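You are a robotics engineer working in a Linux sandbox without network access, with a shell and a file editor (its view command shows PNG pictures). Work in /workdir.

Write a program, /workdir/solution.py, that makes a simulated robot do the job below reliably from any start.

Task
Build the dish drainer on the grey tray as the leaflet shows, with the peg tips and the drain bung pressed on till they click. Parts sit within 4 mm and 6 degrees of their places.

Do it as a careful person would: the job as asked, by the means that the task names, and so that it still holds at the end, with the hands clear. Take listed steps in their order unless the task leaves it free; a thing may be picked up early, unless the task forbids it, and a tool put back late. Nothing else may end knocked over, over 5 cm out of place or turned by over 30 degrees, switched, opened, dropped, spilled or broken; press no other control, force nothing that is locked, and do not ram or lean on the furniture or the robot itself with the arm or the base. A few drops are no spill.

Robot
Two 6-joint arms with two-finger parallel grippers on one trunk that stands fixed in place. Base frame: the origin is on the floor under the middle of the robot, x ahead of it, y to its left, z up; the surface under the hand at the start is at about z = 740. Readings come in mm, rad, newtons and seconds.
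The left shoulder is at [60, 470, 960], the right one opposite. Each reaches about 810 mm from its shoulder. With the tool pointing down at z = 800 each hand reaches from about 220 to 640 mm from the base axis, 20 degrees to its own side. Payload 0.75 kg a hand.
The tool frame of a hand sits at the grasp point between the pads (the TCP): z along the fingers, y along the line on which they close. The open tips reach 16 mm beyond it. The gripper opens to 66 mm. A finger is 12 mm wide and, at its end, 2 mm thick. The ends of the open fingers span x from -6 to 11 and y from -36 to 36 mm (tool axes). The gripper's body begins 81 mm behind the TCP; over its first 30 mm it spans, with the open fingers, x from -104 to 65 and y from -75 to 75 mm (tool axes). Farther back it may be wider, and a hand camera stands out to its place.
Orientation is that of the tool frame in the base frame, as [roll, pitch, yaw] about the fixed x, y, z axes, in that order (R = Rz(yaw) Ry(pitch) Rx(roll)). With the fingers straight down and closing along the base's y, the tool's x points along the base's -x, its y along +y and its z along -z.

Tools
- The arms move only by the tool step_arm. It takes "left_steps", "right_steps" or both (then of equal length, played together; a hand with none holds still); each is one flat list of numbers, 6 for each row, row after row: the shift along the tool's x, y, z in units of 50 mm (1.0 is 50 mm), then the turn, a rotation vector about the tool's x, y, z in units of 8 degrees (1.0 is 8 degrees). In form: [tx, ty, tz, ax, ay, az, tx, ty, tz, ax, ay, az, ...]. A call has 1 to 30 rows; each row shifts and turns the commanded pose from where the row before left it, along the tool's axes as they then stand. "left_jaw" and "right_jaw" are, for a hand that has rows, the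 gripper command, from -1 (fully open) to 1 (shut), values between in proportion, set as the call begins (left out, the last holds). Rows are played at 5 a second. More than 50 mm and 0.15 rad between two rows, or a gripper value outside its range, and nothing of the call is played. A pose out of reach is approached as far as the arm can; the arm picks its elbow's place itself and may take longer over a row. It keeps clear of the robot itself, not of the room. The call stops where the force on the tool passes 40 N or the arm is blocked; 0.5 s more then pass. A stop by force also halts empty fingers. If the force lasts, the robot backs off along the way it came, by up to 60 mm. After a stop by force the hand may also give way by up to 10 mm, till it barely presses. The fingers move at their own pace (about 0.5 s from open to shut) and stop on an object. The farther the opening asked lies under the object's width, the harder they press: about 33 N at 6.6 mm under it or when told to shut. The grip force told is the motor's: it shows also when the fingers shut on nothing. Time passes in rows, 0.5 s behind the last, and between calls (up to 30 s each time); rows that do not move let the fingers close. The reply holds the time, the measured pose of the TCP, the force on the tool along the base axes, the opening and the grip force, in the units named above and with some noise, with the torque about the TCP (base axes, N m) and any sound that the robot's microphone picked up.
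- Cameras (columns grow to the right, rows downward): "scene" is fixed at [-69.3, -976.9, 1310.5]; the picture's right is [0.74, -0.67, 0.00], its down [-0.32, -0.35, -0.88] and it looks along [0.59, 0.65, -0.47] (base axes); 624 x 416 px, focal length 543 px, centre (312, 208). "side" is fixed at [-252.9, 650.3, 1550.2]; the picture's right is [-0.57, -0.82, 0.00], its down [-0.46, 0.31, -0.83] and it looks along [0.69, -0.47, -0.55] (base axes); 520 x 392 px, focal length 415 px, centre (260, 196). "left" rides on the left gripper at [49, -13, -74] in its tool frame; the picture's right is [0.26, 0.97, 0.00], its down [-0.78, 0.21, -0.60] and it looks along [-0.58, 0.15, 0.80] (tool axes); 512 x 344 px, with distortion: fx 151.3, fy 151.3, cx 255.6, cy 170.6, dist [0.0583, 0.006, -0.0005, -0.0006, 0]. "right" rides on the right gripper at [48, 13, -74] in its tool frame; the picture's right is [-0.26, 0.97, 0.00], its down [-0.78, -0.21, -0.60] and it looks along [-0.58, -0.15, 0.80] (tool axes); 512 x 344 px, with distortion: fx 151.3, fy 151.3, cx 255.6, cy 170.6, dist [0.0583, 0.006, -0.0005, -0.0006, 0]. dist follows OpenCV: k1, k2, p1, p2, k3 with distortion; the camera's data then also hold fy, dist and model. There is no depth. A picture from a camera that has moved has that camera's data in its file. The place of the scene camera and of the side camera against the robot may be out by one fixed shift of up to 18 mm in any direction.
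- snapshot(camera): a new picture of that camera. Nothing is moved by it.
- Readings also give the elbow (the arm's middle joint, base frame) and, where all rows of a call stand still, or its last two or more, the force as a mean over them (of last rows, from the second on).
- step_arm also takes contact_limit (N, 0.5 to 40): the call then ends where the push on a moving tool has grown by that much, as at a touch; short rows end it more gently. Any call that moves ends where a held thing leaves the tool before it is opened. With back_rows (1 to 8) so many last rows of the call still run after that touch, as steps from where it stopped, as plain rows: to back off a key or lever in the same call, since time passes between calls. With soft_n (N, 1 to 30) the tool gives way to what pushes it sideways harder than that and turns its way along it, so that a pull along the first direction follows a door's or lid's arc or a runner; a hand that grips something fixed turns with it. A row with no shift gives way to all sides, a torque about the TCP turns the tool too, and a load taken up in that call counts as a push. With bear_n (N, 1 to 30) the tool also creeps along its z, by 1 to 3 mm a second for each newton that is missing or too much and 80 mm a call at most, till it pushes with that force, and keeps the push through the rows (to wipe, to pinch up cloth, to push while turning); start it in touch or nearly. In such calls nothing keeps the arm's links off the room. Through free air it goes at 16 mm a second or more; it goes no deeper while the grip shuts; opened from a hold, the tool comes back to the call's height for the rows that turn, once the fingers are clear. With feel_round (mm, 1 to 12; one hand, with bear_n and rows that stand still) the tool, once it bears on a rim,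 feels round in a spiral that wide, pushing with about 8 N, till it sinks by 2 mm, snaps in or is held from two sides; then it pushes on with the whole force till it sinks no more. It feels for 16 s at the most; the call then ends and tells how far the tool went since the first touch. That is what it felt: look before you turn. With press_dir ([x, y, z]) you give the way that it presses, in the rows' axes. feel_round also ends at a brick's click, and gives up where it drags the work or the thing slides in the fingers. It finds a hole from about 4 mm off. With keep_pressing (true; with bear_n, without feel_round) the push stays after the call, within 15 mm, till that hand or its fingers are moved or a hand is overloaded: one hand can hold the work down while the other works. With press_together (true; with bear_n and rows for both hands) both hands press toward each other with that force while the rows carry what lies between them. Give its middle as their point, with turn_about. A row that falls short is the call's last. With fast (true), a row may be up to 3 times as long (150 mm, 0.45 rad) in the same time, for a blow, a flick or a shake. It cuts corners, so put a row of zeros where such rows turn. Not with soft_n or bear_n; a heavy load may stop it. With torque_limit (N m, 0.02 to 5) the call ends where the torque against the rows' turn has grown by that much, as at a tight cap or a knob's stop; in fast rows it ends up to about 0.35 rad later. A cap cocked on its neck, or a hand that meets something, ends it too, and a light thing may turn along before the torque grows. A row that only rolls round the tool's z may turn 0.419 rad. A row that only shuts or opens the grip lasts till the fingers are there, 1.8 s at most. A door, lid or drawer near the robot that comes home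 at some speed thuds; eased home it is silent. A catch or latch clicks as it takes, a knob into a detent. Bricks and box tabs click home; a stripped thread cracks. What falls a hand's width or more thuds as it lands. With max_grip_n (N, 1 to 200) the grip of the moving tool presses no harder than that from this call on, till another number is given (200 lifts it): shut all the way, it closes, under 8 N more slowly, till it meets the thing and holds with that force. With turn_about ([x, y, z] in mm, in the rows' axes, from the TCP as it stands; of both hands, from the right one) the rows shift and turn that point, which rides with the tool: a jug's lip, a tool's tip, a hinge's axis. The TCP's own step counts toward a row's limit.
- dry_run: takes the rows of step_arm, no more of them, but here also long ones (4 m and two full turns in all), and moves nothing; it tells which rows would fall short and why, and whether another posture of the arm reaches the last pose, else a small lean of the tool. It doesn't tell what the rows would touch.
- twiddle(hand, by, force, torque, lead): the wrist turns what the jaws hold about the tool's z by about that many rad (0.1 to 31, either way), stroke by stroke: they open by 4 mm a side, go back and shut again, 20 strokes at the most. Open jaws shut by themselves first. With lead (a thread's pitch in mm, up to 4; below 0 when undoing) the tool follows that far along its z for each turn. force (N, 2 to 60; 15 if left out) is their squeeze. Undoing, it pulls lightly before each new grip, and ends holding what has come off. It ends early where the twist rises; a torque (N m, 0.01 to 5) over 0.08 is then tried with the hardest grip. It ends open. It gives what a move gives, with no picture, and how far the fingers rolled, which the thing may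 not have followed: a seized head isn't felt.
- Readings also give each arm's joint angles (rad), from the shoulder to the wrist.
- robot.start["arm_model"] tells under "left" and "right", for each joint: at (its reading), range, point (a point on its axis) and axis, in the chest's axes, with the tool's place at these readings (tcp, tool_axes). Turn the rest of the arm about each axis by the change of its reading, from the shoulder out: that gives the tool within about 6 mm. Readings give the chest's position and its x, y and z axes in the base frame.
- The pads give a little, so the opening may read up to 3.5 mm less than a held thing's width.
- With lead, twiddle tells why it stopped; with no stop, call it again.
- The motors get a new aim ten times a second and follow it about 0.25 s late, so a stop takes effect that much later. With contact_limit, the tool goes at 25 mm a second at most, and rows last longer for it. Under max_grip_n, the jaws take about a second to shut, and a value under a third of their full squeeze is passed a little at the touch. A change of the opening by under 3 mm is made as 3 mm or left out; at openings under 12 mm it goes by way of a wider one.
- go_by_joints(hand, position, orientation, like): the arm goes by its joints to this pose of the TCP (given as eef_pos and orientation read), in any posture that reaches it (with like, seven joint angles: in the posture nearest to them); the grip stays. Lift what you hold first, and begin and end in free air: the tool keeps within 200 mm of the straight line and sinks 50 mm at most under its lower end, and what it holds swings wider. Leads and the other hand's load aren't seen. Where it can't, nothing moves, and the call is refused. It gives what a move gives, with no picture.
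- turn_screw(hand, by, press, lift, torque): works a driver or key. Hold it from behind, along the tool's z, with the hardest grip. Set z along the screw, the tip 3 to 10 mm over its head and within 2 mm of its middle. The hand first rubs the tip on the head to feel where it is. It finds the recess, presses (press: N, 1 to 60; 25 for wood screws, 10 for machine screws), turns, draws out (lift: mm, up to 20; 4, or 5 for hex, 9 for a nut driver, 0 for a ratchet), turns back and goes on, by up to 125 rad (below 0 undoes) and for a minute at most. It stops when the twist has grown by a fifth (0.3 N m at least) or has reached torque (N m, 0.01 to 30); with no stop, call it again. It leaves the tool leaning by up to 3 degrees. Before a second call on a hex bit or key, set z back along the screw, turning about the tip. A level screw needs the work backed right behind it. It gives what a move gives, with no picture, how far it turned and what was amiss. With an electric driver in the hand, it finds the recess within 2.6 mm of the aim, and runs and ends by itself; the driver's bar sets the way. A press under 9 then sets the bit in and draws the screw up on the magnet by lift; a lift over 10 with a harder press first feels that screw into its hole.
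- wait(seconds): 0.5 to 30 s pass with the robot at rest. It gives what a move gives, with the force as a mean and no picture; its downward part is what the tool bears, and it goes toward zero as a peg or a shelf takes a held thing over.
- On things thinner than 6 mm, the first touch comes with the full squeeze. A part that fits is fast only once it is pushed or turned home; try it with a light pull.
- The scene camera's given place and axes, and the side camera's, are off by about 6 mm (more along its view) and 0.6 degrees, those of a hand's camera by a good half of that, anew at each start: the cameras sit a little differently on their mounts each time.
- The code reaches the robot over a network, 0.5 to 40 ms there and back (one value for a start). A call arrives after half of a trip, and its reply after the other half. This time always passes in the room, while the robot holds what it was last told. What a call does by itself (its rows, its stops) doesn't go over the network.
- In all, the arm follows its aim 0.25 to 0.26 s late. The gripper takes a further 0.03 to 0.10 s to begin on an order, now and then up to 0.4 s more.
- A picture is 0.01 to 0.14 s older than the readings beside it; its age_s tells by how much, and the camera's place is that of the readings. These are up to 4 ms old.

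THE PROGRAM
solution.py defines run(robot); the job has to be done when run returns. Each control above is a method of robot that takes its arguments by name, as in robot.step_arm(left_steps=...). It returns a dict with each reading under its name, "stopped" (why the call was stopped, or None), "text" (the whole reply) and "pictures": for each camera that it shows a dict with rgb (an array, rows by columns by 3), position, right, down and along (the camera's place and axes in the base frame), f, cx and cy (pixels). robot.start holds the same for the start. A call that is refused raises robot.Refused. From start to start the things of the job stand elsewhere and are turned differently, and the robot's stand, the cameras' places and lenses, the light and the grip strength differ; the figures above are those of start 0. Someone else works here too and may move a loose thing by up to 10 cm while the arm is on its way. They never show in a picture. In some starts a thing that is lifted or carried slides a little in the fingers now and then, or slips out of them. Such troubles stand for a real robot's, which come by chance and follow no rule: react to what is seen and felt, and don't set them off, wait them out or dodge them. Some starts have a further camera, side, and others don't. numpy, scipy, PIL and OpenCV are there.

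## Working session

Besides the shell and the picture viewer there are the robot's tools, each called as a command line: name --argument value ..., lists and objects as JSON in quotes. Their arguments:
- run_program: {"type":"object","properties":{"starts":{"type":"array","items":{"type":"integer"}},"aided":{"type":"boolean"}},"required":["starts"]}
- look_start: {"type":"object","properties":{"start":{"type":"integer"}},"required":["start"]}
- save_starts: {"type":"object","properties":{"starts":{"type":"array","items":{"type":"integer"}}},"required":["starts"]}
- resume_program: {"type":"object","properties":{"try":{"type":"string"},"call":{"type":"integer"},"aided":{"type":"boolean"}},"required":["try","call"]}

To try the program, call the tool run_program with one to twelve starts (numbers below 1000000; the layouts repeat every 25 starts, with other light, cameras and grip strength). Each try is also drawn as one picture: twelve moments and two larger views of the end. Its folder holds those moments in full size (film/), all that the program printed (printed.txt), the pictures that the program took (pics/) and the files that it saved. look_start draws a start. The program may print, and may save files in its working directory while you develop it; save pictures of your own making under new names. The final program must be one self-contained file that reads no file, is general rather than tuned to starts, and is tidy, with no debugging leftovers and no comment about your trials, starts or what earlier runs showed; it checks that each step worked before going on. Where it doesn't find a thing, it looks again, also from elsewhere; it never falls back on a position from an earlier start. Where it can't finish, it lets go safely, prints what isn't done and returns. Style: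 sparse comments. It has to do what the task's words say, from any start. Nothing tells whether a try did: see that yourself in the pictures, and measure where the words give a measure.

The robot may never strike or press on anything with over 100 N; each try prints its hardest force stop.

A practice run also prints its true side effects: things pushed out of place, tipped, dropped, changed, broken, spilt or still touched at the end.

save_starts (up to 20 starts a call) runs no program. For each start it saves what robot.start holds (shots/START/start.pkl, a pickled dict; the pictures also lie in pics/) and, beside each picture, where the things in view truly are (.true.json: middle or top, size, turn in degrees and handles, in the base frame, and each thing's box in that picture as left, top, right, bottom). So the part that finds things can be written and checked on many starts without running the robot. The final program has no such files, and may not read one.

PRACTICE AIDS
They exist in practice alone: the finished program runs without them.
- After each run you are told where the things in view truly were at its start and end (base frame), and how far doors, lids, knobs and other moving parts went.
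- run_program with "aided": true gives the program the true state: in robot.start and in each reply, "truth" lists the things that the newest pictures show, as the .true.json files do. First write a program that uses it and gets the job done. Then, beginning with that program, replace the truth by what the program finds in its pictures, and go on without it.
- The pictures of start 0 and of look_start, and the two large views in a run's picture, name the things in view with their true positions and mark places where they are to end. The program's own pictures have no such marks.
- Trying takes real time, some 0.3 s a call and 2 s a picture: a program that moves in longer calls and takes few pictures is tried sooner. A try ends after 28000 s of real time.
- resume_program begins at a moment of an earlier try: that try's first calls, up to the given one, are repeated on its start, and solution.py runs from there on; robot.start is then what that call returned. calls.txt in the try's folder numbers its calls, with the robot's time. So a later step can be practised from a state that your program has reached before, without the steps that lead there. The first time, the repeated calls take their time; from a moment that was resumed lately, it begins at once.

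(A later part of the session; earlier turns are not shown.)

```bash
cd /workdir; cat dev/src/h_* dev/src/i_*
```

```text
DOWN = pose(turn=EY * np.pi)
HOOP_SLOTS = [pose((0, y, 4)) for y in range(-85, 86, 34)]
PEG_SLOTS = [pose((-126, y, 4)) for y in (-65, 0, 65)]
LOOSE = {'cup': 1, 'strainer': 1, 'peg rail': 1, 'hoop rail': 2, 'tip': 3, 'bung': 1}
SEARCH_LOW, SEARCH_HIGH = np.array([-360, -860]), np.array([190, 230])


def hand_pose(place, yaw=0, lean=0, toward=0):
    """The tool pointing down, turned by yaw and then leaning its tip toward a bearing; in degrees."""
    axis = np.array([np.sin(toward * DEG), -np.cos(toward * DEG), 0])
    return pose(place, axis * lean * DEG) @ pose(turn=EZ * yaw * DEG) @ DOWN


def middle(thing):
    return carry(thing.T, thing.shape.middle)


def spine(kind):
    """Points well inside a thing."""
    return SHAPES[kind].middle + np.linspace(-70, 70, 5)[:, None] * EX * ('rail' in kind) + EZ * 43 * (kind == 'hoop')


def inside(T, points, low, high):
    """How far inside a rectangle of a level frame the points lie."""
    local = (points[..., :2] - T[:2, 3]) @ T[:2, :2]
    return np.minimum(local - low, high - local).min(-1)


class World(Chart):
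    """The map of the robot, the bench and the parts."""

    def __init__(self, robot):
        super().__init__()
        self.robot, self.arms, self.handled, self.clicks = robot, [], set(), 0
        self.left, self.right = self.arms = [Arm(self, hand) for hand in ('left', 'right')]
        self.mat = self.holder = self.tray = None

    def picture(self, camera):
        return self.robot.snapshot(camera=camera)['pictures'][camera]

    def call(self, tool, **arguments):
        reply = getattr(self.robot, tool)(**arguments)
        self.clicks += 'snap' in reply['text']
        for arm in self.arms:
            arm.read(reply)
        return reply

    def other(self, arm):
        return self.left if arm is self.right else self.right

    def parts(self, kind):
        return [thing for thing in self.things if thing.kind == kind]

    def family(self, things):
        """The things and all that rests on them."""
        carried = [t for t in self.things if t.parent in things and t not in things and not t.lost]
        return self.family(list(things) + carried) if carried else list(things)

    def known(self, without=()):
        """The loose things whose places are known."""
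        found = self.family([self.mat] + [arm.held for arm in self.arms if arm.held])
        return [t for t in found[1:] if t not in without]

    def on_mat(self, points):
        return inside(self.mat.T, points, (D.mat_x0, D.mat_y0), (D.mat_x1, D.mat_y1))

    def find_bench(self):
        picture = self.picture('scene')
        view = View(picture, SimpleNamespace(T=camera_pose(picture))).frozen()
        T = Mosaic([view], (100, -950), (850, 550), 5).seek('bench', *RESTS['bench'][0], MAT_Z, 1)[0][1]
        self.mat = Thing(self, 'mat', None, T, [15, 15, 1, 0.0005, 0.0005, 0.015])
        self.holder = Thing(self, 'holder', self.mat, pose(), [0.7, 0.7, 0.1, 0.0005, 0.0005, 0.003])
        for kind, slots in (('hoop', HOOP_SLOTS), ('peg', PEG_SLOTS)):
            for T in slots:
                Thing(self, kind, self.holder, T, [0.5, 0.5, 0.2, 0.01, 0.01, 0.005])

    def calibrate(self, arm, views, things):
        """Learns an arm's errors from pictures it has taken, and returns those that agree with the map, frozen."""
        now, agreed = arm.reading, []
        for view in views:
            arm.turn_to(view.reading)
            if self.register(view, things):
                agreed.append(view)
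        frozen = []
        for view in agreed:
            arm.turn_to(view.reading)
            self.fit(view, things, spreads=(1.5, 1, 1), keep=False)
            frozen.append(view.frozen())
        arm.turn_to(now)
        return frozen

    def find_mount(self, arm, views):
        """Places the hand camera by the fingers, which stay sharp in the mean of its pictures."""
        view = copy.copy(views[0])
        view.image, view.slopes = np.mean([v.image for v in views], 0), {}
        return self.register(view, arm.fingers, good=1, least=0.55, tries=4)

    def best_views(self, thing, views, T, count):
        """The views that show most of a thing at that pose."""
        shown = []
        for view in views:
            _, pixels, _, weight, _ = view.trace(thing.shape.marks[::2], inv(view.camera.T) @ T)
            shown.append(weight[weight > 0] @ view.clear[tuple(pixels[weight > 0].astype(int).T[::-1])])
        return [views[i] for i in np.argsort(shown)[::-1][:count] if shown[i] > 2]

    def judge(self, thing, views, T, tilt=0, parent=None):
        """Fits a thing near a guessed pose, and tells how well it matches."""
        sigma = [2.5, 2.5, 0.3, 0.001, 0.001, 0.03] + np.array([7, 7, 22, 1, 1, 0.3]) * tilt
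        back = inv((parent or self.mat).T)
        thing.attach(parent or self.mat, back @ T, sigma, carry(back @ T, thing.shape.middle))
        results = []
        for view in self.best_views(thing, views, T, 4):
            moved = self.search(view, [thing], 700) if tilt and not results else None
            self.fit(view, [thing], moved, (3, 2, 1.5, 1))
            results.append(copy.copy(thing))
        return quality(results)

    def guesses(self, kind, mosaic, others):
        """Poses in which the mosaic may show a thing of that kind, the likeliest first, with a doubt for each."""
        if kind not in mosaic.guesses:
            mosaic.guesses[kind] = [
                [(score, 0.08 * (number > 0) + 0.04 * (height > 0), self.top_outward(kind, T))
                 for score, T in mosaic.seek(kind, rest, span, self.mat.T[2, 3] + height, 10, allowed) if score > 0]
                for number, (rest, span) in enumerate(RESTS[kind]) for height, allowed in self.floors(kind, mosaic.grid)]
        ranked = []
        for peaks in mosaic.guesses[kind]:
            free = [peak for peak in peaks if others.distance(carry(peak[2], spine(kind))).min() > 2]
            ranked += [(0.03 * rank + doubt * (1 + ('rail' in kind)) - score, doubt, T) for rank, (score, doubt, T) in enumerate(free)]
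        return [entry[1:] for entry in sorted(ranked, key=lambda entry: entry[0])]

    def floors(self, kind, grid):
        """The heights at which things can lie, and where."""
        floors = [(0, self.on_mat(grid) > -15), (TABLE_Z - MAT_Z, (self.on_mat(grid) < 25) & (kind not in ('tray', 'holder')))]
        if kind in self.handled:
            on_tray = inside(self.tray.T, grid, (-160, -110), (160, 110)) > 0
            floors += [(5, on_tray), (22, inside(self.holder.T, grid, (D.ho_x0, -D.ho_y), (D.ho_x1, D.ho_y)) > 0), (27, on_tray)]
        return [(height, allowed) for height, allowed in floors if allowed.any()]

    def top_outward(self, kind, T):
        """A rail on its side is taken to have rolled off the mat."""
        flipped = 'rail' in kind and np.diff(self.on_mat(carry(T, np.outer([-20, 40], EZ))))[0] > 1
        return T @ spin(EX * np.pi, SHAPES[kind].middle) if flipped and T[2, 2] < 0.5 else T

    def postures(self, thing, views, T):
        """Out of all the ways a round thing can lean, the likeliest at the place of pose T, with a doubt for each."""
        point, views = carry(T, thing.shape.middle), self.best_views(thing, views, T, 3)
        shifts = np.mgrid[-4:5, -4:5, :1].reshape(3, -1).T * (1.2 + thing.shape.size / 30)
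        found = []
        for (height, _), (rest, doubt) in itertools.product(self.floors(thing.kind, point[None]), LEANS[thing.kind]) if views else ():
            T = pose((*point[:2], self.mat.T[2, 3] + height)) @ rest
            votes, shown = map(sum, zip(*(view.votes(thing.kind, T, shifts, 1.6) for view in views)))
            found.append((votes.max() / (shown + 3) - doubt / 2, doubt, pose(shifts[votes.argmax()]) @ T))
        chosen = []
        for _, doubt, T in sorted(found, key=lambda entry: -entry[0]):
            if len(chosen) < 7 and all(T[:3, 2] @ other[:3, 2] < 0.95 or norm(T[:3, 3] - other[:3, 3]) > 7 for _, other in chosen):
                chosen.append((doubt, T))
        return chosen

    def find(self, thing, mosaic):
        """Seeks a lost thing in all the ways it can lie, and leaves it where it matches best; returns how well."""
        others, results = Solid(self.known(self.family([thing]))), []

        def weigh(doubt, T, tilt=0, parent=None):
            score = self.judge(thing, mosaic.views, T, tilt, parent) - doubt
            free = parent or others.distance(carry(thing.T, spine(thing.kind))).min() > 0
            results.append((score * bool(free), thing.T, self.save()))

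        def best():
            return max(results, key=lambda result: result[0])

        weigh(0, thing.T, 0.01, None if thing.parent is self.mat else thing.parent)
        for i, guess in enumerate(self.guesses(thing.kind, mosaic, others)[:10]):
            if i < 3 or best()[0] < 0.9:
                weigh(*guess)
        tried = []
        for _, T, _ in sorted(results, key=lambda result: -result[0]) if thing.kind not in ('tray', 'holder') else ():
            point = carry(T, thing.shape.middle)
            if best()[0] < 0.95 and len(tried) < 3 and all(norm(point - other) > 15 for other in tried):
                tried.append(point)
                for doubt, leaning in self.postures(thing, mosaic.views, T) if thing.kind in ROUND else [(0.1, T)]:
                    weigh(doubt, leaning, 0.08 if thing.kind in ROUND else 0.2)
        self.restore(best()[2])
        thing.loosen([1, 1, 0, 0, 0, 0.01])
        return best()[0]
PLAY = 13.0
BACK = pose(-EZ * 45)
NEVER = 1e3
CRUISE_Z = 850


@functools.lru_cache(None)
def hand_solid(opening):
    return Solid(hand_parts(opening))


def blindness(kind, T, width):
    """The share of a held thing's foot that the hand camera cannot see."""
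    marks, eye = SHAPES[kind].marks, np.array([48.0, 0, -74])
    foot = carry(inv(T), marks[marks[:, 2] < 12, :3])
    return np.mean(hidden(eye, foot, hand_parts(width, margin=2)[1:]) | ((foot - eye) @ (1, 0, -0.14) > 0))


def make_grips(kind, depth, spots, rolls, leans):
    """Ways to pinch a thing. A spot is a point, the axis round which the hand may roll, the width there and a cost."""
    grips, body = [], Solid([placed(kind, pose())])
    for (point, axis, width, cost), roll, lean in itertools.product(spots, rolls, leans):
        T = pose(point, np.multiply(axis, roll * DEG)) @ pose(turn=EY * lean * DEG) @ DOWN @ pose(-EZ * depth)
        opening = min(width + PLAY, OPEN)
        if min(body.gap(hand_solid(opening), T @ pose(-EZ * back)) for back in (0, 15)) > 1.5:
            slant = min(abs(lean), 180 - abs(lean))
            cost += (slant / 60) ** 2 + max(lean, 0) / 60 * (lean < 90) + (kind == 'hoop') * (roll / 35) ** 2
            blind = 0 if 'rail' in kind else 8 * blindness(kind, T, width)
            grips.append(SimpleNamespace(T=T, width=width, opening=opening, cost=cost, depth=depth, blind=blind))
    return grips


def round_grips(kind, depth, *spots):
    return make_grips(kind, depth, [(EZ * z, EX, width, cost) for z, width, cost in spots], [0], range(-165, 181, 15))


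def rail_grips(kind, width, height):
    return [grip for depth, cost in ((9, 0), (13, 1)) for grip in make_grips(
        kind, depth, [((x, 0, height / 2), EX, width, cost + (x / 45) ** 2) for x in (0, -30, 30, -60, 60)],
        (0, 90, 180, 270), range(-45, 46, 15))]


HOOP_SPOTS = [((0, 0, 88), EX, 6, 0)] + [spot for side in (1, -1) for spot in (
    ((18 * side, 0, 88), EX, 6, 0.3), ((41.2 * side, 0, 81.2), unit(EX - EZ * side), 6, 1.0), ((48 * side, 0, 52), EZ, 6, 1.5))]
GRIPS = {'hoop rail': rail_grips('hoop rail', 22, 22), 'peg rail': rail_grips('peg rail', 26, 24),
         'hoop': make_grips('hoop', 7, HOOP_SPOTS, (0, -20, 20, -40, 40, -60, 60), range(-75, 76, 15)),
         'peg': round_grips('peg', 9, (102, 12, 0.8), (72, 12, 0.4), (44, 12, 0)),
         'tip': round_grips('tip', 11, (8, 20, 0), (11, 20, 0.6)), 'bung': round_grips('bung', 11.5, (17.5, 12, 0), (7, 24, 3)),
         'cup': round_grips('cup', 8, (56, 56, 0), (40, 56, 0.3)), 'strainer': round_grips('strainer', 11, (84, 16, 0))}
TURNS = {kind: pose(turn=EZ * np.linspace(0, FULL, 2 if kind in ('hoop', 'hoop rail', 'peg rail') else 24, endpoint=False)[:, None])
         for kind in GRIPS}
MEETINGS = pose(np.array(list(itertools.product((340, 420), (-50, 0, 50), (950, 1010))))[np.arange(900) % 12],
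                Rotation.random(900, random_state=1).as_rotvec())
SPOTS = np.array([(x, y, 0) for x in range(-215, 40, 35) for y in range(-700, -130, 35)] + [(-87, y, 22) for y in (-70, 0, 70)], float)
STOPS = {kind: [(ways[0][0], yaw) for yaw in ((0, np.pi / 2) if 'rail' in kind else (0,))]
         + [(ways[-1][0], yaw) for yaw in ((-np.pi / 2, np.pi / 2) if kind in ('tip', 'bung') else ())] for kind, ways in RESTS.items()}


def strain(arm, tools):
    """How awkward tool poses are for an arm; NEVER if it cannot take them."""
    links = arm.links
    q = links.solve(tools)
    reach = norm(tools[..., :3, 3] - tools[..., :3, 2] * links.palm - links.shoulder, axis=-1)
    spare = np.minimum(q - np.maximum(links.low, [-9, -9, -9, -1.9, 0.2, -9]), np.minimum(links.high, [9, 9, 2.7, 1.9, 9, 9]) - q).min(-1)
    cost = (np.maximum(reach - 520, 0) / 60) ** 2 + (np.maximum(0.5 - spare, 0) / 0.35) ** 2 + 0.1 * q[..., 3] ** 2 + 0.04 * q[..., 5] ** 2
    return np.where((reach < 592) & (spare > 0.1), cost, NEVER)


def loaded(arm, opening):
    return Solid(hand_parts(opening) + ([placed(arm.held.kind, arm.held.local)] if arm.held else []))


def crowding(gap):
    return NEVER if gap < 1.2 else max(5 - gap, 0) ** 2 / 20


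def raised(T, height):
    return pose(EZ * height) @ T


class Planner(World):
    """Finds grips, hand-overs and routes that keep clear of everything."""

    def scene(self, arm=None, without=()):
        """All that the arm could touch; with no arm, all but the hands and their loads."""
        loads = [a.held for a in self.arms if arm in (a, None)]
        things = [t for t in self.things if t.margin < 0 and t not in loads and t not in without and not t.lost]
        hands = [part for other in self.arms if arm not in (other, None) for part in other.parts()]
        return Solid(things + hands + [placed('room', self.bench.T), placed('stand', pose())])

    def offers(self, arm, thing, T, rise, grips=None):
        """For each grip on the thing at pose T: what it costs the arm, and the tool's best pose."""
        grips, scene = grips or GRIPS[thing.kind], self.scene(without=[thing])
        tools = T @ TURNS[thing.kind] @ np.array([grip.T for grip in grips])[:, None]
        awkward = np.max([strain(arm, t) for t in (tools, tools @ BACK, raised(tools, rise))], 0) + NEVER * (tools[..., 2, 2] > -0.2)
        costs, best = np.full(len(grips), NEVER), tools[:, 0].copy()
        for i, grip in enumerate(grips):
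            for j in np.argsort(awkward[i]):
                tool, cost = tools[i, j], awkward[i, j]
                if cost >= costs[i]:
                    break
                for way in (tool, tool @ pose(-EZ * 20), raised(tool, 20), tool @ BACK):
                    if cost < costs[i]:
                        cost += crowding(scene.gap(hand_solid(grip.opening), way))
                if cost < costs[i]:
                    costs[i], best[i] = cost, tool
        return costs + [grip.cost for grip in grips], best

    def passes(self, kind, giver, holds, giving, taking):
        """Yields hand-overs, cheapest pairs of grips first: cost, the giver's grip's number, and how the thing is passed."""
        grips, turns, scene = GRIPS[kind], TURNS[kind][::1 + (len(TURNS[kind]) > 2)], self.scene()
        taker = self.other(giver)
        mine, theirs = np.argsort(giving)[:min((giving < NEVER).sum(), 60)], np.argsort(taking)[:min((taking < NEVER).sum(), 60)]
        if not len(mine) or not len(theirs):
            return
        between = inv(np.array([holds[i].T for i in mine]))[:, None, None] @ turns @ np.array([grips[k].T for k in theirs])[:, None]
        costs = giving[mine, None, None] + taking[theirs, None] + 2 * np.maximum(between[..., 2, 2] + 0.3, 0) ** 2
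        costs += NEVER * (between[..., 2, 2] > 0.5)
        for flat in np.argsort(costs, axis=None)[:min((costs < NEVER).sum(), 1500)]:
            at = np.unravel_index(flat, costs.shape)
            i, k = mine[at[0]], theirs[at[1]]
            gap = hand_solid(holds[i].opening).gap(hand_solid(grips[k].opening), between[at])
            if gap < 3:
                continue
            first = MEETINGS @ pose(-between[at][:3, 3] / 2)
            second = first @ between[at]
            awkward = sum(np.maximum(strain(arm, t), strain(arm, t @ BACK)) for arm, t in ((giver, first), (taker, second)))
            awkward += 0.5 * (1 - (first @ inv(holds[i].T))[:, 2, 2])
            for j in np.argsort(awkward)[:min((awkward < NEVER).sum(), 4)]:
                load = Solid(hand_parts(OPEN) + [placed(kind, inv(holds[i].T))])
                if min(scene.gap(load, first[j]), scene.gap(hand_solid(OPEN), second[j])) > 25:
                    passing = SimpleNamespace(taker=taker, grip=grips[k], giving=first[j], taking=second[j])
                    yield costs[at] + awkward[j] + max(14 - gap, 0) ** 2 / 60, i, passing
                    break

    def setting(self, arm, thing, goal, rise, grips=None):
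        """As offers, for a goal at which the thing's foot has to be seen."""
        costs, tools = self.offers(arm, thing, goal, rise, grips)
        return costs + [grip.blind for grip in grips or GRIPS[thing.kind]], tools

    def plan(self, thing, goal, rise):
        """The cheapest way to get the thing to the goal: who takes it how, and a first hand-over or stop if needed."""
        setting = {arm: self.setting(arm, thing, goal, rise)[0] for arm in self.arms}
        holder = next((arm for arm in self.arms if arm.held is thing), None)
        starts = [SimpleNamespace(arm=holder, grips=[holder.grip], costs=np.zeros(1), tools=[holder.T])] if holder else [
            SimpleNamespace(arm=arm, grips=GRIPS[thing.kind], costs=costs, tools=tools)
            for arm in self.arms for costs, tools in [self.offers(arm, thing, thing.T, 30)] if costs.min() < NEVER]
        best = SimpleNamespace(cost=NEVER)
        for enough, ways in ((0, self.straight), (5, self.passed), (9, self.relayed), (20, self.passed_twice)):
            for start in starts if best.cost > enough else ():
                for cost, i, more in ways(thing, start, goal, rise, setting):
                    if cost < best.cost:
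                        best = SimpleNamespace(cost=cost, arm=start.arm, grip=start.grips[i], tool=start.tools[i], **more)
        return best if best.cost < NEVER else None

    def straight(self, thing, start, goal, rise, setting):
        onward = self.setting(start.arm, thing, goal, rise, start.grips)[0] if start.arm.held else setting[start.arm]
        yield (start.costs + onward).min(), np.argmin(start.costs + onward), {}

    def passed(self, thing, start, goal, rise, setting):
        other = self.other(start.arm)
        if thing.kind not in ('tip', 'bung'):
            for cost, i, passing in itertools.islice(self.passes(thing.kind, start.arm, start.grips, start.costs, setting[other]), 20):
                yield cost + 3, i, dict(passing=passing)

    def passed_twice(self, thing, start, goal, rise, setting):
        own = np.array([grip.cost for grip in GRIPS[thing.kind]])
        if thing.kind not in ('tip', 'bung'):
            for cost, i, passing in itertools.islice(self.passes(thing.kind, start.arm, start.grips, start.costs, own), 12):
                for back in itertools.islice(self.passes(thing.kind, passing.taker, [passing.grip], np.zeros(1), setting[start.arm]), 1):
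                    yield cost + back[0] + 6, i, dict(passing=passing)

    def relayed(self, thing, start, goal, rise, setting):
        """Ways that lay the thing down at a free spot, from where either arm goes on."""
        spots = carry(self.bench.T, SPOTS)
        others = Solid([t for t in self.things if t.margin < 0 and t not in (thing, self.bench)])
        room = others.distance(spots + EZ * 3) - norm(np.ptp(thing.shape.probes[:, :2], axis=0)) / 2
        for taker in self.arms if thing.kind not in ('hoop', 'peg') else ():
            far = np.max([norm(spots - arm.links.shoulder, axis=1) for arm in (start.arm, taker)], 0).clip(480) - room.clip(0, 60)
            for j in np.argsort(np.where(room > 25, far, np.inf))[:3] if setting[taker].min() < NEVER else ():
                bearing = np.arctan2(*(spots[j] - taker.links.shoulder)[1::-1])
                for T in [pose(spots[j], EZ * (bearing + yaw)) @ rest for rest, yaw in STOPS[thing.kind]]:
                    onward = (self.offers(taker, thing, T, 30)[0] + setting[taker]).min()
                    costs = start.costs + self.offers(start.arm, thing, T, 30, start.grips)[0]
                    yield costs.min() + onward + 4, np.argmin(costs), dict(stop=T)

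    def route(self, arm, goal, opening, care):
        """Joint angles that lead the hand and its load to the goal's, clear of the scene, or None."""
        body, scene, links = loaded(arm, opening), self.scene(arm), arm.links
        ends = links.tool(np.array([arm.q, goal]))
        room = [min(scene.gap(body, T), 25) for T in ends]

        def lowest(tools):
            return (carry(tools, body.probes[:, :3])[..., 2] - body.probes[:, 3]).min(-1)

        def clear(path):
            tools = links.tool(np.array(path))
            away = norm(tools[:, :3, 3] - ends[:, None, :3, 3], axis=-1)
            aside = norm(tools[:, :2, 3] - ends[:, None, :2, 3], axis=-1)
            high = lowest(tools) > np.minimum((lowest(ends)[:, None] + 0.7 * care * aside - 25).min(0), CRUISE_Z)
            needed = np.minimum((np.array(room)[:, None] + 0.2 * care * (away - 25).clip(0) - 3).min(0), 6 + 16 * care)
            return high.all() and all(scene.gap(body, T) > least for T, least in zip(tools, needed))

        def stops(T, q):
            found = [(0, q)]
            for up, back in ((50, 0), (40, 50), (100, 0), (90, 70), (160, 30), (140, 120), (230, 100)):
                via = arm.nearest(raised(T, up) @ pose(-EZ * back))
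                if strain(arm, links.tool(via)) < NEVER and clear(arm.swing(q, via, 15)):
                    found.append((up + back, via))
            return found

        if clear(arm.swing(arm.q, goal, 15)):
            return arm.swing(arm.q, goal)
        pairs = itertools.product(stops(ends[0], arm.q), stops(ends[1], goal))
        for (_, a), (_, b) in sorted(pairs, key=lambda pair: pair[0][0] + pair[1][0])[1:]:
            if clear(arm.swing(a, b, 15)):
                return [q for start, end in ((arm.q, a), (a, b), (b, goal)) if start is not end for q in arm.swing(start, end)]
```

```bash
cd /workdir; cat dev/src/j_* dev/src/k_*
```

```text
SWEEPS = {'right': [((-176, -280, 240), 0, 0, 0), ((-86, -250, 210), 15, 15, 0), ((-86, -110, 230), 70, 25, 60),
                    ((-245, -200, 190), 30, 0, 0), ((-255, -400, 190), 0, 0, 0), ((-136, -380, 160), -80, 10, -60),
                    ((-250, -600, 190), -20, 0, 0), ((-46, -560, 190), 20, 15, 0), ((20, -700, 190), 0, 20, -10),
                    ((-190, -680, 160), 0, 15, -90)],
          'left': [((-176, 80, 250), 0, 0, 0), ((-96, 80, 230), -30, 25, -30), ((-226, 0, 210), -70, 10, -70),
                   ((-255, -60, 200), -10, 0, 0), ((-156, 170, 210), 50, 20, -20), ((-250, 130, 180), 0, 0, 0)]}
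SLIDE = [3, 0.3, 3, 0.02, 0.12, 0.02]
NUDGE = [3, 3, 0.3, 0.002, 0.002, 0.025]


class Setback(Exception):
    """A step did not work and is to be tried afresh."""


def agrees(thing, least=0.62):
    return thing.shown > 4 and thing.match > least * USUAL[thing.kind]


class Mover(Planner):
    """Single moves, looks and searches."""

    def checked(self, arm, reply):
        """Notices a lost load and a stopped move."""
        thing = arm.held
        if thing and arm.width < 0.4 * arm.grip.width:
            self.let_go(arm, None)
            thing.lost = True
            raise Setback(f'the {thing.kind} slipped out')
        if reply['stopped']:
            raise Setback('a move was stopped')

    def travel(self, arm, T, opening=None):
        for care in (1, 0.4, 0.1):
            path = self.route(arm, arm.links.solve(T), max(arm.width, opening or 0), care)
            if path:
                return self.checked(arm, arm.follow(path, opening))
        raise Setback('no clear way')

    def glide(self, arm, T, step=12):
        self.checked(arm, arm.follow(arm.line(arm.T, T, step)))

    def jaws(self, arm, opening, force=200):
        return arm.play(arm.aim[None], opening, max_grip_n=force)

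    def park(self, arm):
        home = hand_pose((300, arm.links.shoulder[1], 1060))
        if norm(arm.T[:3, 3] - home[:3, 3]) > 60:
            self.travel(arm, home, None if arm.held else OPEN)

    def make_room(self, arm, point):
        """Parks the other arm if it is near the point."""
        other = self.other(arm)
        if np.sign(other.links.shoulder[1]) * (other.T[1, 3] - point[1]) < 330:
            self.park(other)

    def take_up(self, arm, thing, grip):
        """Enters in the map that the shut fingers hold the thing."""
        local = inv(arm.T) @ thing.T
        turns = inv(TURNS[thing.kind] @ grip.T)
        ideal = turns[np.argmin(norm(rotvec(local @ inv(turns)), axis=1))]
        pinch = EZ * grip.depth
        slide = pinch - carry(ideal @ inv(local), pinch)
        thing.attach(arm, pose(slide * [1, 0, 1]) @ ideal, [1.5, 0.8, 1.5, 0.03, 0.04, 0.03], pinch)
        arm.held, arm.grip = thing, copy.copy(grip)
        self.handled.add(thing.kind)

    def let_go(self, arm, parent):
        """Enters in the map that the held thing now rests on the parent."""
        thing, arm.held = arm.held, None
        local = thing.T if parent is None else inv(parent.T) @ thing.T
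        thing.attach(parent, local, [1, 1, 1.5, 0.015, 0.015, 0.01], local[:3, 3])

    def refit(self, view, thing, sigma):
        """Fits a thing that may have shifted: where it was and, if that is poor, farther around."""
        things, before = self.family([thing]), self.save()
        self.fit(view, things)
        kept = self.save() if agrees(thing) else before
        result = thing.match, thing.shown
        if not agrees(thing, 0.85):
            self.restore(before)
            thing.loosen(sigma)
            usual = USUAL[thing.kind]
            if self.register(view, things, 0.85 * usual, max(result[0] + 0.04, 0.7 * usual), 2):
                return
        self.restore(kept)
        thing.match, thing.shown = result

    def look(self, arm, *unsure):
        """Corrects the map by a new picture. Loose things that no longer match are sought nearby, or else noted as lost."""
        view = arm.snapshot()
        self.tray.loosen([0.15, 0.15, 0, 0, 0, 0.0007])
        apart = self.family(list(unsure) + [t for t in self.things if t.lost])
        for thing in self.things:
            thing.match = thing.shown = 0
        known = [t for t in self.things if t.margin < 0 and t not in apart]
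        before = self.save()
        self.fit(view, known)
        odd = [t for t in known if t.parent is None and t is not self.bench and t.shown > 14 and not agrees(t)
               and norm(middle(t) - view.camera.T[:3, 3]) < 250 + t.shape.size / 2]
        if odd:
            self.restore(before)
            self.fit(view, [t for t in known if t not in self.family(odd)])
        for thing in odd + list(unsure):
            self.refit(view, thing, SLIDE if thing.parent in self.arms else NUDGE)
        for thing in odd:
            thing.lost = not agrees(thing, 0.55)
        return view

    def tour(self, arm, poses, look):
        """Goes to those poses that it can, and returns what look gives at each."""
        views = []
        for T in poses:
            T = arm.links.tool(arm.nearest(T))
            self.make_room(arm, T[:3, 3])
            if strain(arm, T) < NEVER and self.scene(arm).gap(loaded(arm, OPEN), T) > 15:
                try:
                    self.travel(arm, T, None if arm.held else OPEN)
                except Setback:
                    self.back_off(arm)
                    continue
                views.append(look())
        return views

    def sweep(self, arm, scatter, look):
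        """Pictures of the arm's side of the mat."""
        jitter = scatter * self.random.normal(size=(len(SWEEPS[arm.hand]), 3))
        return self.tour(arm, [hand_pose(carry(self.bench.T, np.add(place, (20 * x, 40 * y, 0))), yaw + 40 * turn, lean, toward)
                               for (place, yaw, lean, toward), (x, y, turn) in zip(SWEEPS[arm.hand], jitter)], look)

    def views_of(self, point, distance, count):
        """Frozen views of a point from different sides, taken by the arm that is best placed."""
        arm = min(self.arms, key=lambda arm: norm(point - arm.links.shoulder) + 120 * bool(arm.held))
        bearing = np.arctan2(*(point - arm.links.shoulder)[1::-1]) / DEG
        poses = []
        for turn in self.random.uniform(-15, 15) + np.array([0, -55, 55, -25, 25, -90, 90]):
            for lean, far in itertools.product((8, 25, 42), (0, 50, 100)):
                T = hand_pose(point, bearing + turn, lean, bearing + turn / 2) @ pose((-28, 0, -distance - far))
                if len(poses) < count and strain(arm, T) < 8 and self.scene(arm).gap(loaded(arm, OPEN), T) > 20 and T[2, 3] > 800:
                    poses.append(T)
                    break
        return self.tour(arm, poses, lambda: self.look(arm).frozen())

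    def confirm(self, thing, views):
        """Takes close pictures of where a lost thing seems to be, and tells if it is there."""
        point = middle(thing)
        close = self.views_of(point, 45 + 0.45 * thing.shape.size, 2)
        views += close
        reach = 25 + 0.7 * thing.shape.size
        thing.lost = not close or self.find(thing, Mosaic(close, point - reach, point + reach, cell_for(thing))) < 0.68
        return not thing.lost

    def search_in(self, thing, views, low, high, mosaic=None):
        """Seeks a lost thing in the views; what is not plain is checked from close by."""
        for _ in range(3):
            quality = self.find(thing, mosaic or Mosaic(views, low, high, cell_for(thing)))
            thing.lost, mosaic = quality < 0.85, None
            if not thing.lost or quality < 0.3 or self.confirm(thing, views):
                break
        return not thing.lost

    def locate(self, thing):
        """Finds a lost thing: near where it was, or else anywhere."""
        point, reach = np.r_[middle(thing)[:2], MAT_Z], 130 + 0.6 * thing.shape.size
        views = self.views_of(point, 130 + 0.2 * thing.shape.size, 3)
        if views and self.search_in(thing, views, point - reach, point + reach):
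            return True
        for arm in self.arms:
            views += self.sweep(arm, 1, lambda: self.look(arm).frozen())
        return self.search_in(thing, views, self.bench.T[:2, 3] + SEARCH_LOW, self.bench.T[:2, 3] + SEARCH_HIGH)

    def back_off(self, arm):
        """Gets a hand out of touch after a mishap."""
        arm.anchor()
        if self.scene(arm).gap(loaded(arm, arm.width), arm.T) < 12:
            goal = raised(arm.T, 35) if arm.held else arm.T @ BACK
            arm.follow(arm.line(arm.T, arm.links.tool(arm.nearest(goal)), 10))
            arm.anchor()

    def survey(self):
        """Learns the errors of both arms and finds all parts."""
        self.find_bench()
        for kind, slots in (('hoop', HOOP_SLOTS), ('peg', PEG_SLOTS)):
            for T in slots:
                Thing(self, kind, self.bench, T, [0.5, 0.5, 0.2, 0.01, 0.01, 0.005])
        pictures = {}
        for arm in self.arms:
            arm.anchor()
        for arm in self.arms:
            pictures[arm] = self.sweep(arm, 0, arm.snapshot)
            self.find_mount(arm, pictures[arm])
            self.calibrate(arm, pictures[arm], [self.bench])

        def views(things):
            return [view for arm in self.arms for view in self.calibrate(arm, pictures[arm], things)]

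        low, high = self.bench.T[:2, 3] + SEARCH_LOW, self.bench.T[:2, 3] + SEARCH_HIGH
        frozen = views([self.bench])
        self.tray = self.unseen('tray')
        if self.search_in(self.tray, frozen, low, high) or self.locate(self.tray):
            self.tray.loosen([2, 2, 0, 0, 0, 0.01])
            frozen = views([t for t in self.things if t.margin < 0])
        mosaic = Mosaic(list(frozen), low, high)
        for kind, count in LOOSE.items():
            for _ in range(count):
                self.search_in(self.unseen(kind), frozen, low, high, mosaic)

    def unseen(self, kind):
        thing = Thing(self, kind, None, self.bench.T @ pose((-120, -350, 0)), np.ones(6))
        thing.lost = True
        return thing


def cell_for(thing):
    return 4 if thing.kind == 'tray' else 2.5
FLOOR = 5.0
SQUEEZE = {'tip': 6, 'bung': 7, 'cup': 9}
SNAPPING = ('tip', 'bung')
FEELERS = [(0, 0), (0, 0)] + [(radius * np.cos(angle), radius * np.sin(angle))
                              for radius, count in ((1, 4), (1.9, 6)) for angle in np.arange(count) * FULL / count + radius]


class Builder(Mover):
    """The steps of the leaflet."""

    def list_steps(self):
        """Each step has a kind of part, its seat on the tray, how far it goes in, and the steps that it rests on."""
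        def steps(kind, seats, travel, on=()):
            seats = sorted(seats, key=lambda T: -norm(carry(self.tray.T, T[:3, 3]) - self.right.links.shoulder))
            return [SimpleNamespace(kind=kind, seat=T, travel=travel, on=list(on), part=None) for T in seats]

        rails = steps('hoop rail', [pose((D.hx, y, FLOOR)) for y in (D.hy0, D.hy1)], 17)
        peg_rail = steps('peg rail', [pose((0, D.py, FLOOR))], 17)
        hoops = steps('hoop', [pose((D.hx + x, -28, FLOOR), EZ * np.pi / 2) for x in range(-85, 86, 34)], 22, rails)
        pegs = steps('peg', [pose((x, D.py, FLOOR)) for x in (-85, 0, 85)], 24, peg_rail)
        tips = [steps('tip', [raised(peg.seat, 106.5)], 11.5, [peg])[0] for peg in pegs]
        bung = steps('bung', [pose((D.boss_x, D.boss_y, FLOOR))], 8.3)
        cup = steps('cup', [pose((D.ring_x, D.ring_y, FLOOR))], 13)
        return rails + peg_rail + hoops + pegs + tips + bung + cup + steps('strainer', [raised(cup[0].seat, 3)], 69, cup)

    def seat(self, step):
        """Where a step's part has to go, by where the parts under it really sit."""
        T = self.tray.T @ step.seat
        moves = [under.part.T @ inv(self.tray.T @ under.seat @ nearest_turn(under.part, self.tray.T @ under.seat)) for under in step.on]
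        if step.kind == 'hoop':
            feet = [carry(move, carry(self.tray.T, np.array([step.seat[0, 3], under.seat[1, 3], 25])))
                    for move, under in zip(moves, step.on)]
            across = unit((feet[0] - feet[1]) * [1, 1, 0])
            return from_axes(np.r_[np.mean(feet, 0)[:2], T[2, 3]], across * np.sign(across @ T[:3, 0]),
                             np.cross(EZ, across) * np.sign(across @ T[:3, 0]), EZ)
        mouth = T[:3, 3] + EZ * step.travel
        return pose(carry(moves[0], mouth) - mouth) @ T if moves else T

    def sits(self, step, part):
        """If the part is in its place, with a margin to spare."""
        T = self.tray.T @ step.seat
        T = T @ nearest_turn(part, T)
        shift = carry(part.T, part.shape.middle) - carry(T, part.shape.middle)
        axes = [2] if len(TURNS[part.kind]) > 2 else [0, 2]
        return norm(shift) < 3.6 and all(part.T[:3, i] @ T[:3, i] > np.cos(5 * DEG) for i in axes)

    def watch(self, arm, *unsure):
        """Looks, and gives up the attempt if something is not where the map has it."""
        self.look(arm, *unsure)
        for thing in unsure:
            if thing.parent not in self.arms and not agrees(thing):
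                thing.lost = True
        for thing in self.things:
            if thing.lost and thing not in self.missing:
                raise Setback(f'the {thing.kind} is not where it was')

    def come_over(self, arm, T, opening=None):
        """Stops well above a pose, to see that the way down is free."""
        self.make_room(arm, T[:3, 3])
        if norm(arm.T[:3, 3] - T[:3, 3]) > 70:
            above = arm.links.tool(arm.nearest(raised(T, 55)))
            if strain(arm, above) < NEVER and self.scene(arm).gap(loaded(arm, opening or arm.width), above) > 8:
                self.travel(arm, above, opening)
                self.watch(arm, *filter(None, [arm.held]))

    def close_on(self, arm, thing, grip, relative):
        """Brings the open hand from close by to its pose relative to the thing, and shuts it."""
        for _ in range(2):
            self.watch(arm, thing)
            shift, _ = offset(arm.T, thing.T @ relative @ BACK)
            if norm(shift) < 4:
                break
            self.glide(arm, thing.T @ relative @ BACK)
        self.glide(arm, thing.T @ relative @ pose(-EZ * 12))
        self.look(arm, thing)
        arm.settle(thing.T @ relative, -arm.T[:3, 2] * 10)
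        if norm(offset(arm.T, thing.T @ relative)[0]) > 1.5:
            arm.settle(thing.T @ relative, -arm.T[:3, 2] * 6)
        self.jaws(arm, 0, SQUEEZE.get(thing.kind, 200))
        if not 0.4 * grip.width < arm.width < grip.width + 4:
            self.jaws(arm, grip.opening)
            thing.lost = thing.parent not in self.arms
            raise Setback(f'the grip missed the {thing.kind}')

    def fetch(self, thing, plan):
        arm, relative = plan.arm, inv(thing.T) @ plan.tool
        self.come_over(arm, thing.T @ relative @ BACK, plan.grip.opening)
        self.travel(arm, thing.T @ relative @ BACK, plan.grip.opening)
        thing.loosen([1, 1, 0.5, 0.005, 0.005, 0.01])
        self.close_on(arm, thing, plan.grip, relative)
        self.take_up(arm, thing, plan.grip)
        self.glide(arm, raised(arm.T, 32), 8)
        self.look(arm, thing)

    def hand_over(self, thing, plan):
        giver, taker, passing = plan.arm, plan.passing.taker, plan.passing
        relative = nearest_turn(thing, giver.T @ inv(plan.grip.T)).T @ plan.grip.T @ inv(passing.giving) @ passing.taking
        self.make_room(giver, passing.giving[:3, 3])
        self.travel(giver, passing.giving)
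        thing.loosen([0.5, 0.1, 0.5, 0.005, 0.02, 0.005])
        self.look(giver, thing)
        self.travel(taker, thing.T @ relative @ BACK, passing.grip.opening)
        giver.anchor()
        self.close_on(taker, thing, passing.grip, relative)
        self.jaws(giver, plan.grip.opening)
        giver.held = None
        self.take_up(taker, thing, passing.grip)
        self.glide(giver, giver.T @ BACK)
        self.look(taker, thing)
        self.park(giver)

    def lower(self, arm, thing, seat, travel):
        """Lowers the held thing into a seat, gently and as often as it takes; returns the tool's pose for a height."""
        grip = copy.copy(arm.grip)
        grip.T = inv(thing.local)
        turn = inv(seat()) @ self.offers(arm, thing, seat(), travel + 12, [grip])[1][0] @ thing.local

        def tool(height, aside=(0, 0)):
            return pose((*aside, height)) @ seat() @ turn @ inv(thing.local)

        def miss():
            return thing.T[:3, 3] - seat()[:3, 3]

        self.come_over(arm, tool(travel + 12))
        self.travel(arm, tool(travel + 12))
        thing.loosen([0.5, 0.1, 0.5, 0.005, 0.02, 0.005])
        self.watch(arm, thing)
        depths = [depth for depth in (2.5, 5.5, 9, 14, 20, 28, 38, 48, 58) if depth < travel - 2] + [travel]
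        for aside in FEELERS:
            arm.settle(tool(travel + 5), EZ * 6)
            thing.loosen([0.2, 0.1, 0.2, 0.003, 0.008, 0.003])
            self.watch(arm, thing)
            for _ in range(4):
                arm.settle(tool(travel + 2.5, aside), EZ * 6)
                if norm(miss()[:2] - aside) < 0.45 or not travel:
                    break
            self.trace('near', aside, miss(), thing.match)
            for depth in depths:
                self.checked(arm, arm.advance(tool(travel - depth, aside)))
                self.trace('down', travel - depth, miss(), arm.force, arm.width)
                if miss()[2] > travel - depth + 2.2:
                    break
            if miss()[2] < (travel - 2.5 if thing.kind in SNAPPING else 2.5):
                return tool
            self.tray.loosen([0.5, 0.5, 0, 0, 0, 0.003])
        raise Setback(f'the {thing.kind} did not go in')

    def trace(self, *words):
        pass

    def press(self, arm, T, point):
        """Presses straight down, harder and harder, and tells if something clicked."""
        for force in (6, 10, 14, 18, 22, 26):
            here = raised(T, arm.T[2, 3] - T[2, 3] - 1)
            reply = arm.advance(here, arm.push_for(-EZ * force, point))
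            self.trace('push', force, arm.T[:3, 3] - T[:3, 3], arm.force, arm.width, reply['text'])
            if 'snap' in reply['text'] or reply['stopped'] or arm.T[2, 3] < T[2, 3] - 5:
                break
        arm.anchor()
        return 'snap' in reply['text']

    def release(self, arm, parent):
        thing = arm.held
        self.jaws(arm, arm.grip.opening)
        self.let_go(arm, parent)
        self.tray.loosen([0.5, 0.5, 0, 0, 0, 0.003])
        self.glide(arm, arm.T @ BACK)
        self.look(arm, thing)

    def attempt(self, step):
        """Gets a part to the step's seat, by as many stages as it takes."""
        for _ in range(6):
            free = [t for t in self.parts(step.kind) if not t.lost and all(t is not other.part for other in self.steps)]
            free.sort(key=lambda t: (t.parent not in self.arms, t.parent is self.bench, self.failures.get(t, 0), t.T[1, 3]))
            thing, plan = next(((t, plan) for t in free for plan in [self.plan(t, self.seat(step), step.travel + 12)] if plan), (None, None))
            if plan is None:
                raise Setback(f'no {step.kind} can be brought there')
            self.failures[thing] = self.failures.get(thing, 0) + 1
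            self.trace('plan', step.kind, plan)
            arm = plan.arm
            if arm.held is not thing:
                self.fetch(thing, plan)
            if hasattr(plan, 'passing'):
                self.hand_over(thing, plan)
            elif hasattr(plan, 'stop'):
                self.lower(arm, thing, lambda: plan.stop, 0)
                self.release(arm, None)
            else:
                return self.fit_in(arm, thing, step)
        raise Setback(f'the {step.kind} found no way to its place')

    def fit_in(self, arm, thing, step):
        tool = self.lower(arm, thing, lambda: self.seat(step), step.travel)
        clicked = True
        if thing.kind in SNAPPING:
            self.jaws(arm, 0)
            clicked = self.press(arm, tool(0), thing.T[:3, 3])
        self.release(arm, self.tray)
        self.trace('released', step.kind, thing.T[:3, 3] - self.seat(step)[:3, 3], thing.match, clicked)
        if not (agrees(thing) and self.sits(step, thing)):
            thing.loosen([1, 1, 3, 0.02, 0.02, 0.01])
            views = self.views_of(middle(thing), 60 + 0.4 * thing.shape.size, 2)
            thing.lost = not agrees(thing)
            self.trace('rechecked', step.kind, thing.T[:3, 3] - self.seat(step)[:3, 3], thing.match, len(views))
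        if thing.lost or not self.sits(step, thing) or not clicked:
            raise Setback(f'the {step.kind} does not sit in its place')
        step.part = thing

    def recover(self):
        """Clears the hands and finds what was lost."""
        for arm in self.arms:
            self.back_off(arm)
        for thing in sorted(self.things, key=lambda t: -t.shape.size):
            if thing.lost and thing not in self.missing and not self.locate(thing):
                self.missing.add(thing)

    def build(self):
        self.missing, self.failures = set(), {}
        self.survey()
        self.recover()
        self.steps = self.list_steps()
        self.trace('surveyed')
        for step in self.steps:
            for _ in range(5):
                try:
                    self.attempt(step)
                    break
                except Setback as setback:
                    print(setback)
                    self.trace('setback', str(setback))
                    self.recover()
            if step.part is None and step.kind not in SNAPPING:
                break
        for arm in self.arms:
            self.park(arm)


def nearest_turn(thing, T):
    """The turn about its own axis that leaves a thing as it is and brings pose T nearest to its pose."""
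    yaw = np.arctan2(*(inv(T) @ thing.T)[1::-1, 0])
    return pose(turn=EZ * (yaw if len(TURNS[thing.kind]) > 2 else np.pi * np.round(yaw / np.pi)))
```

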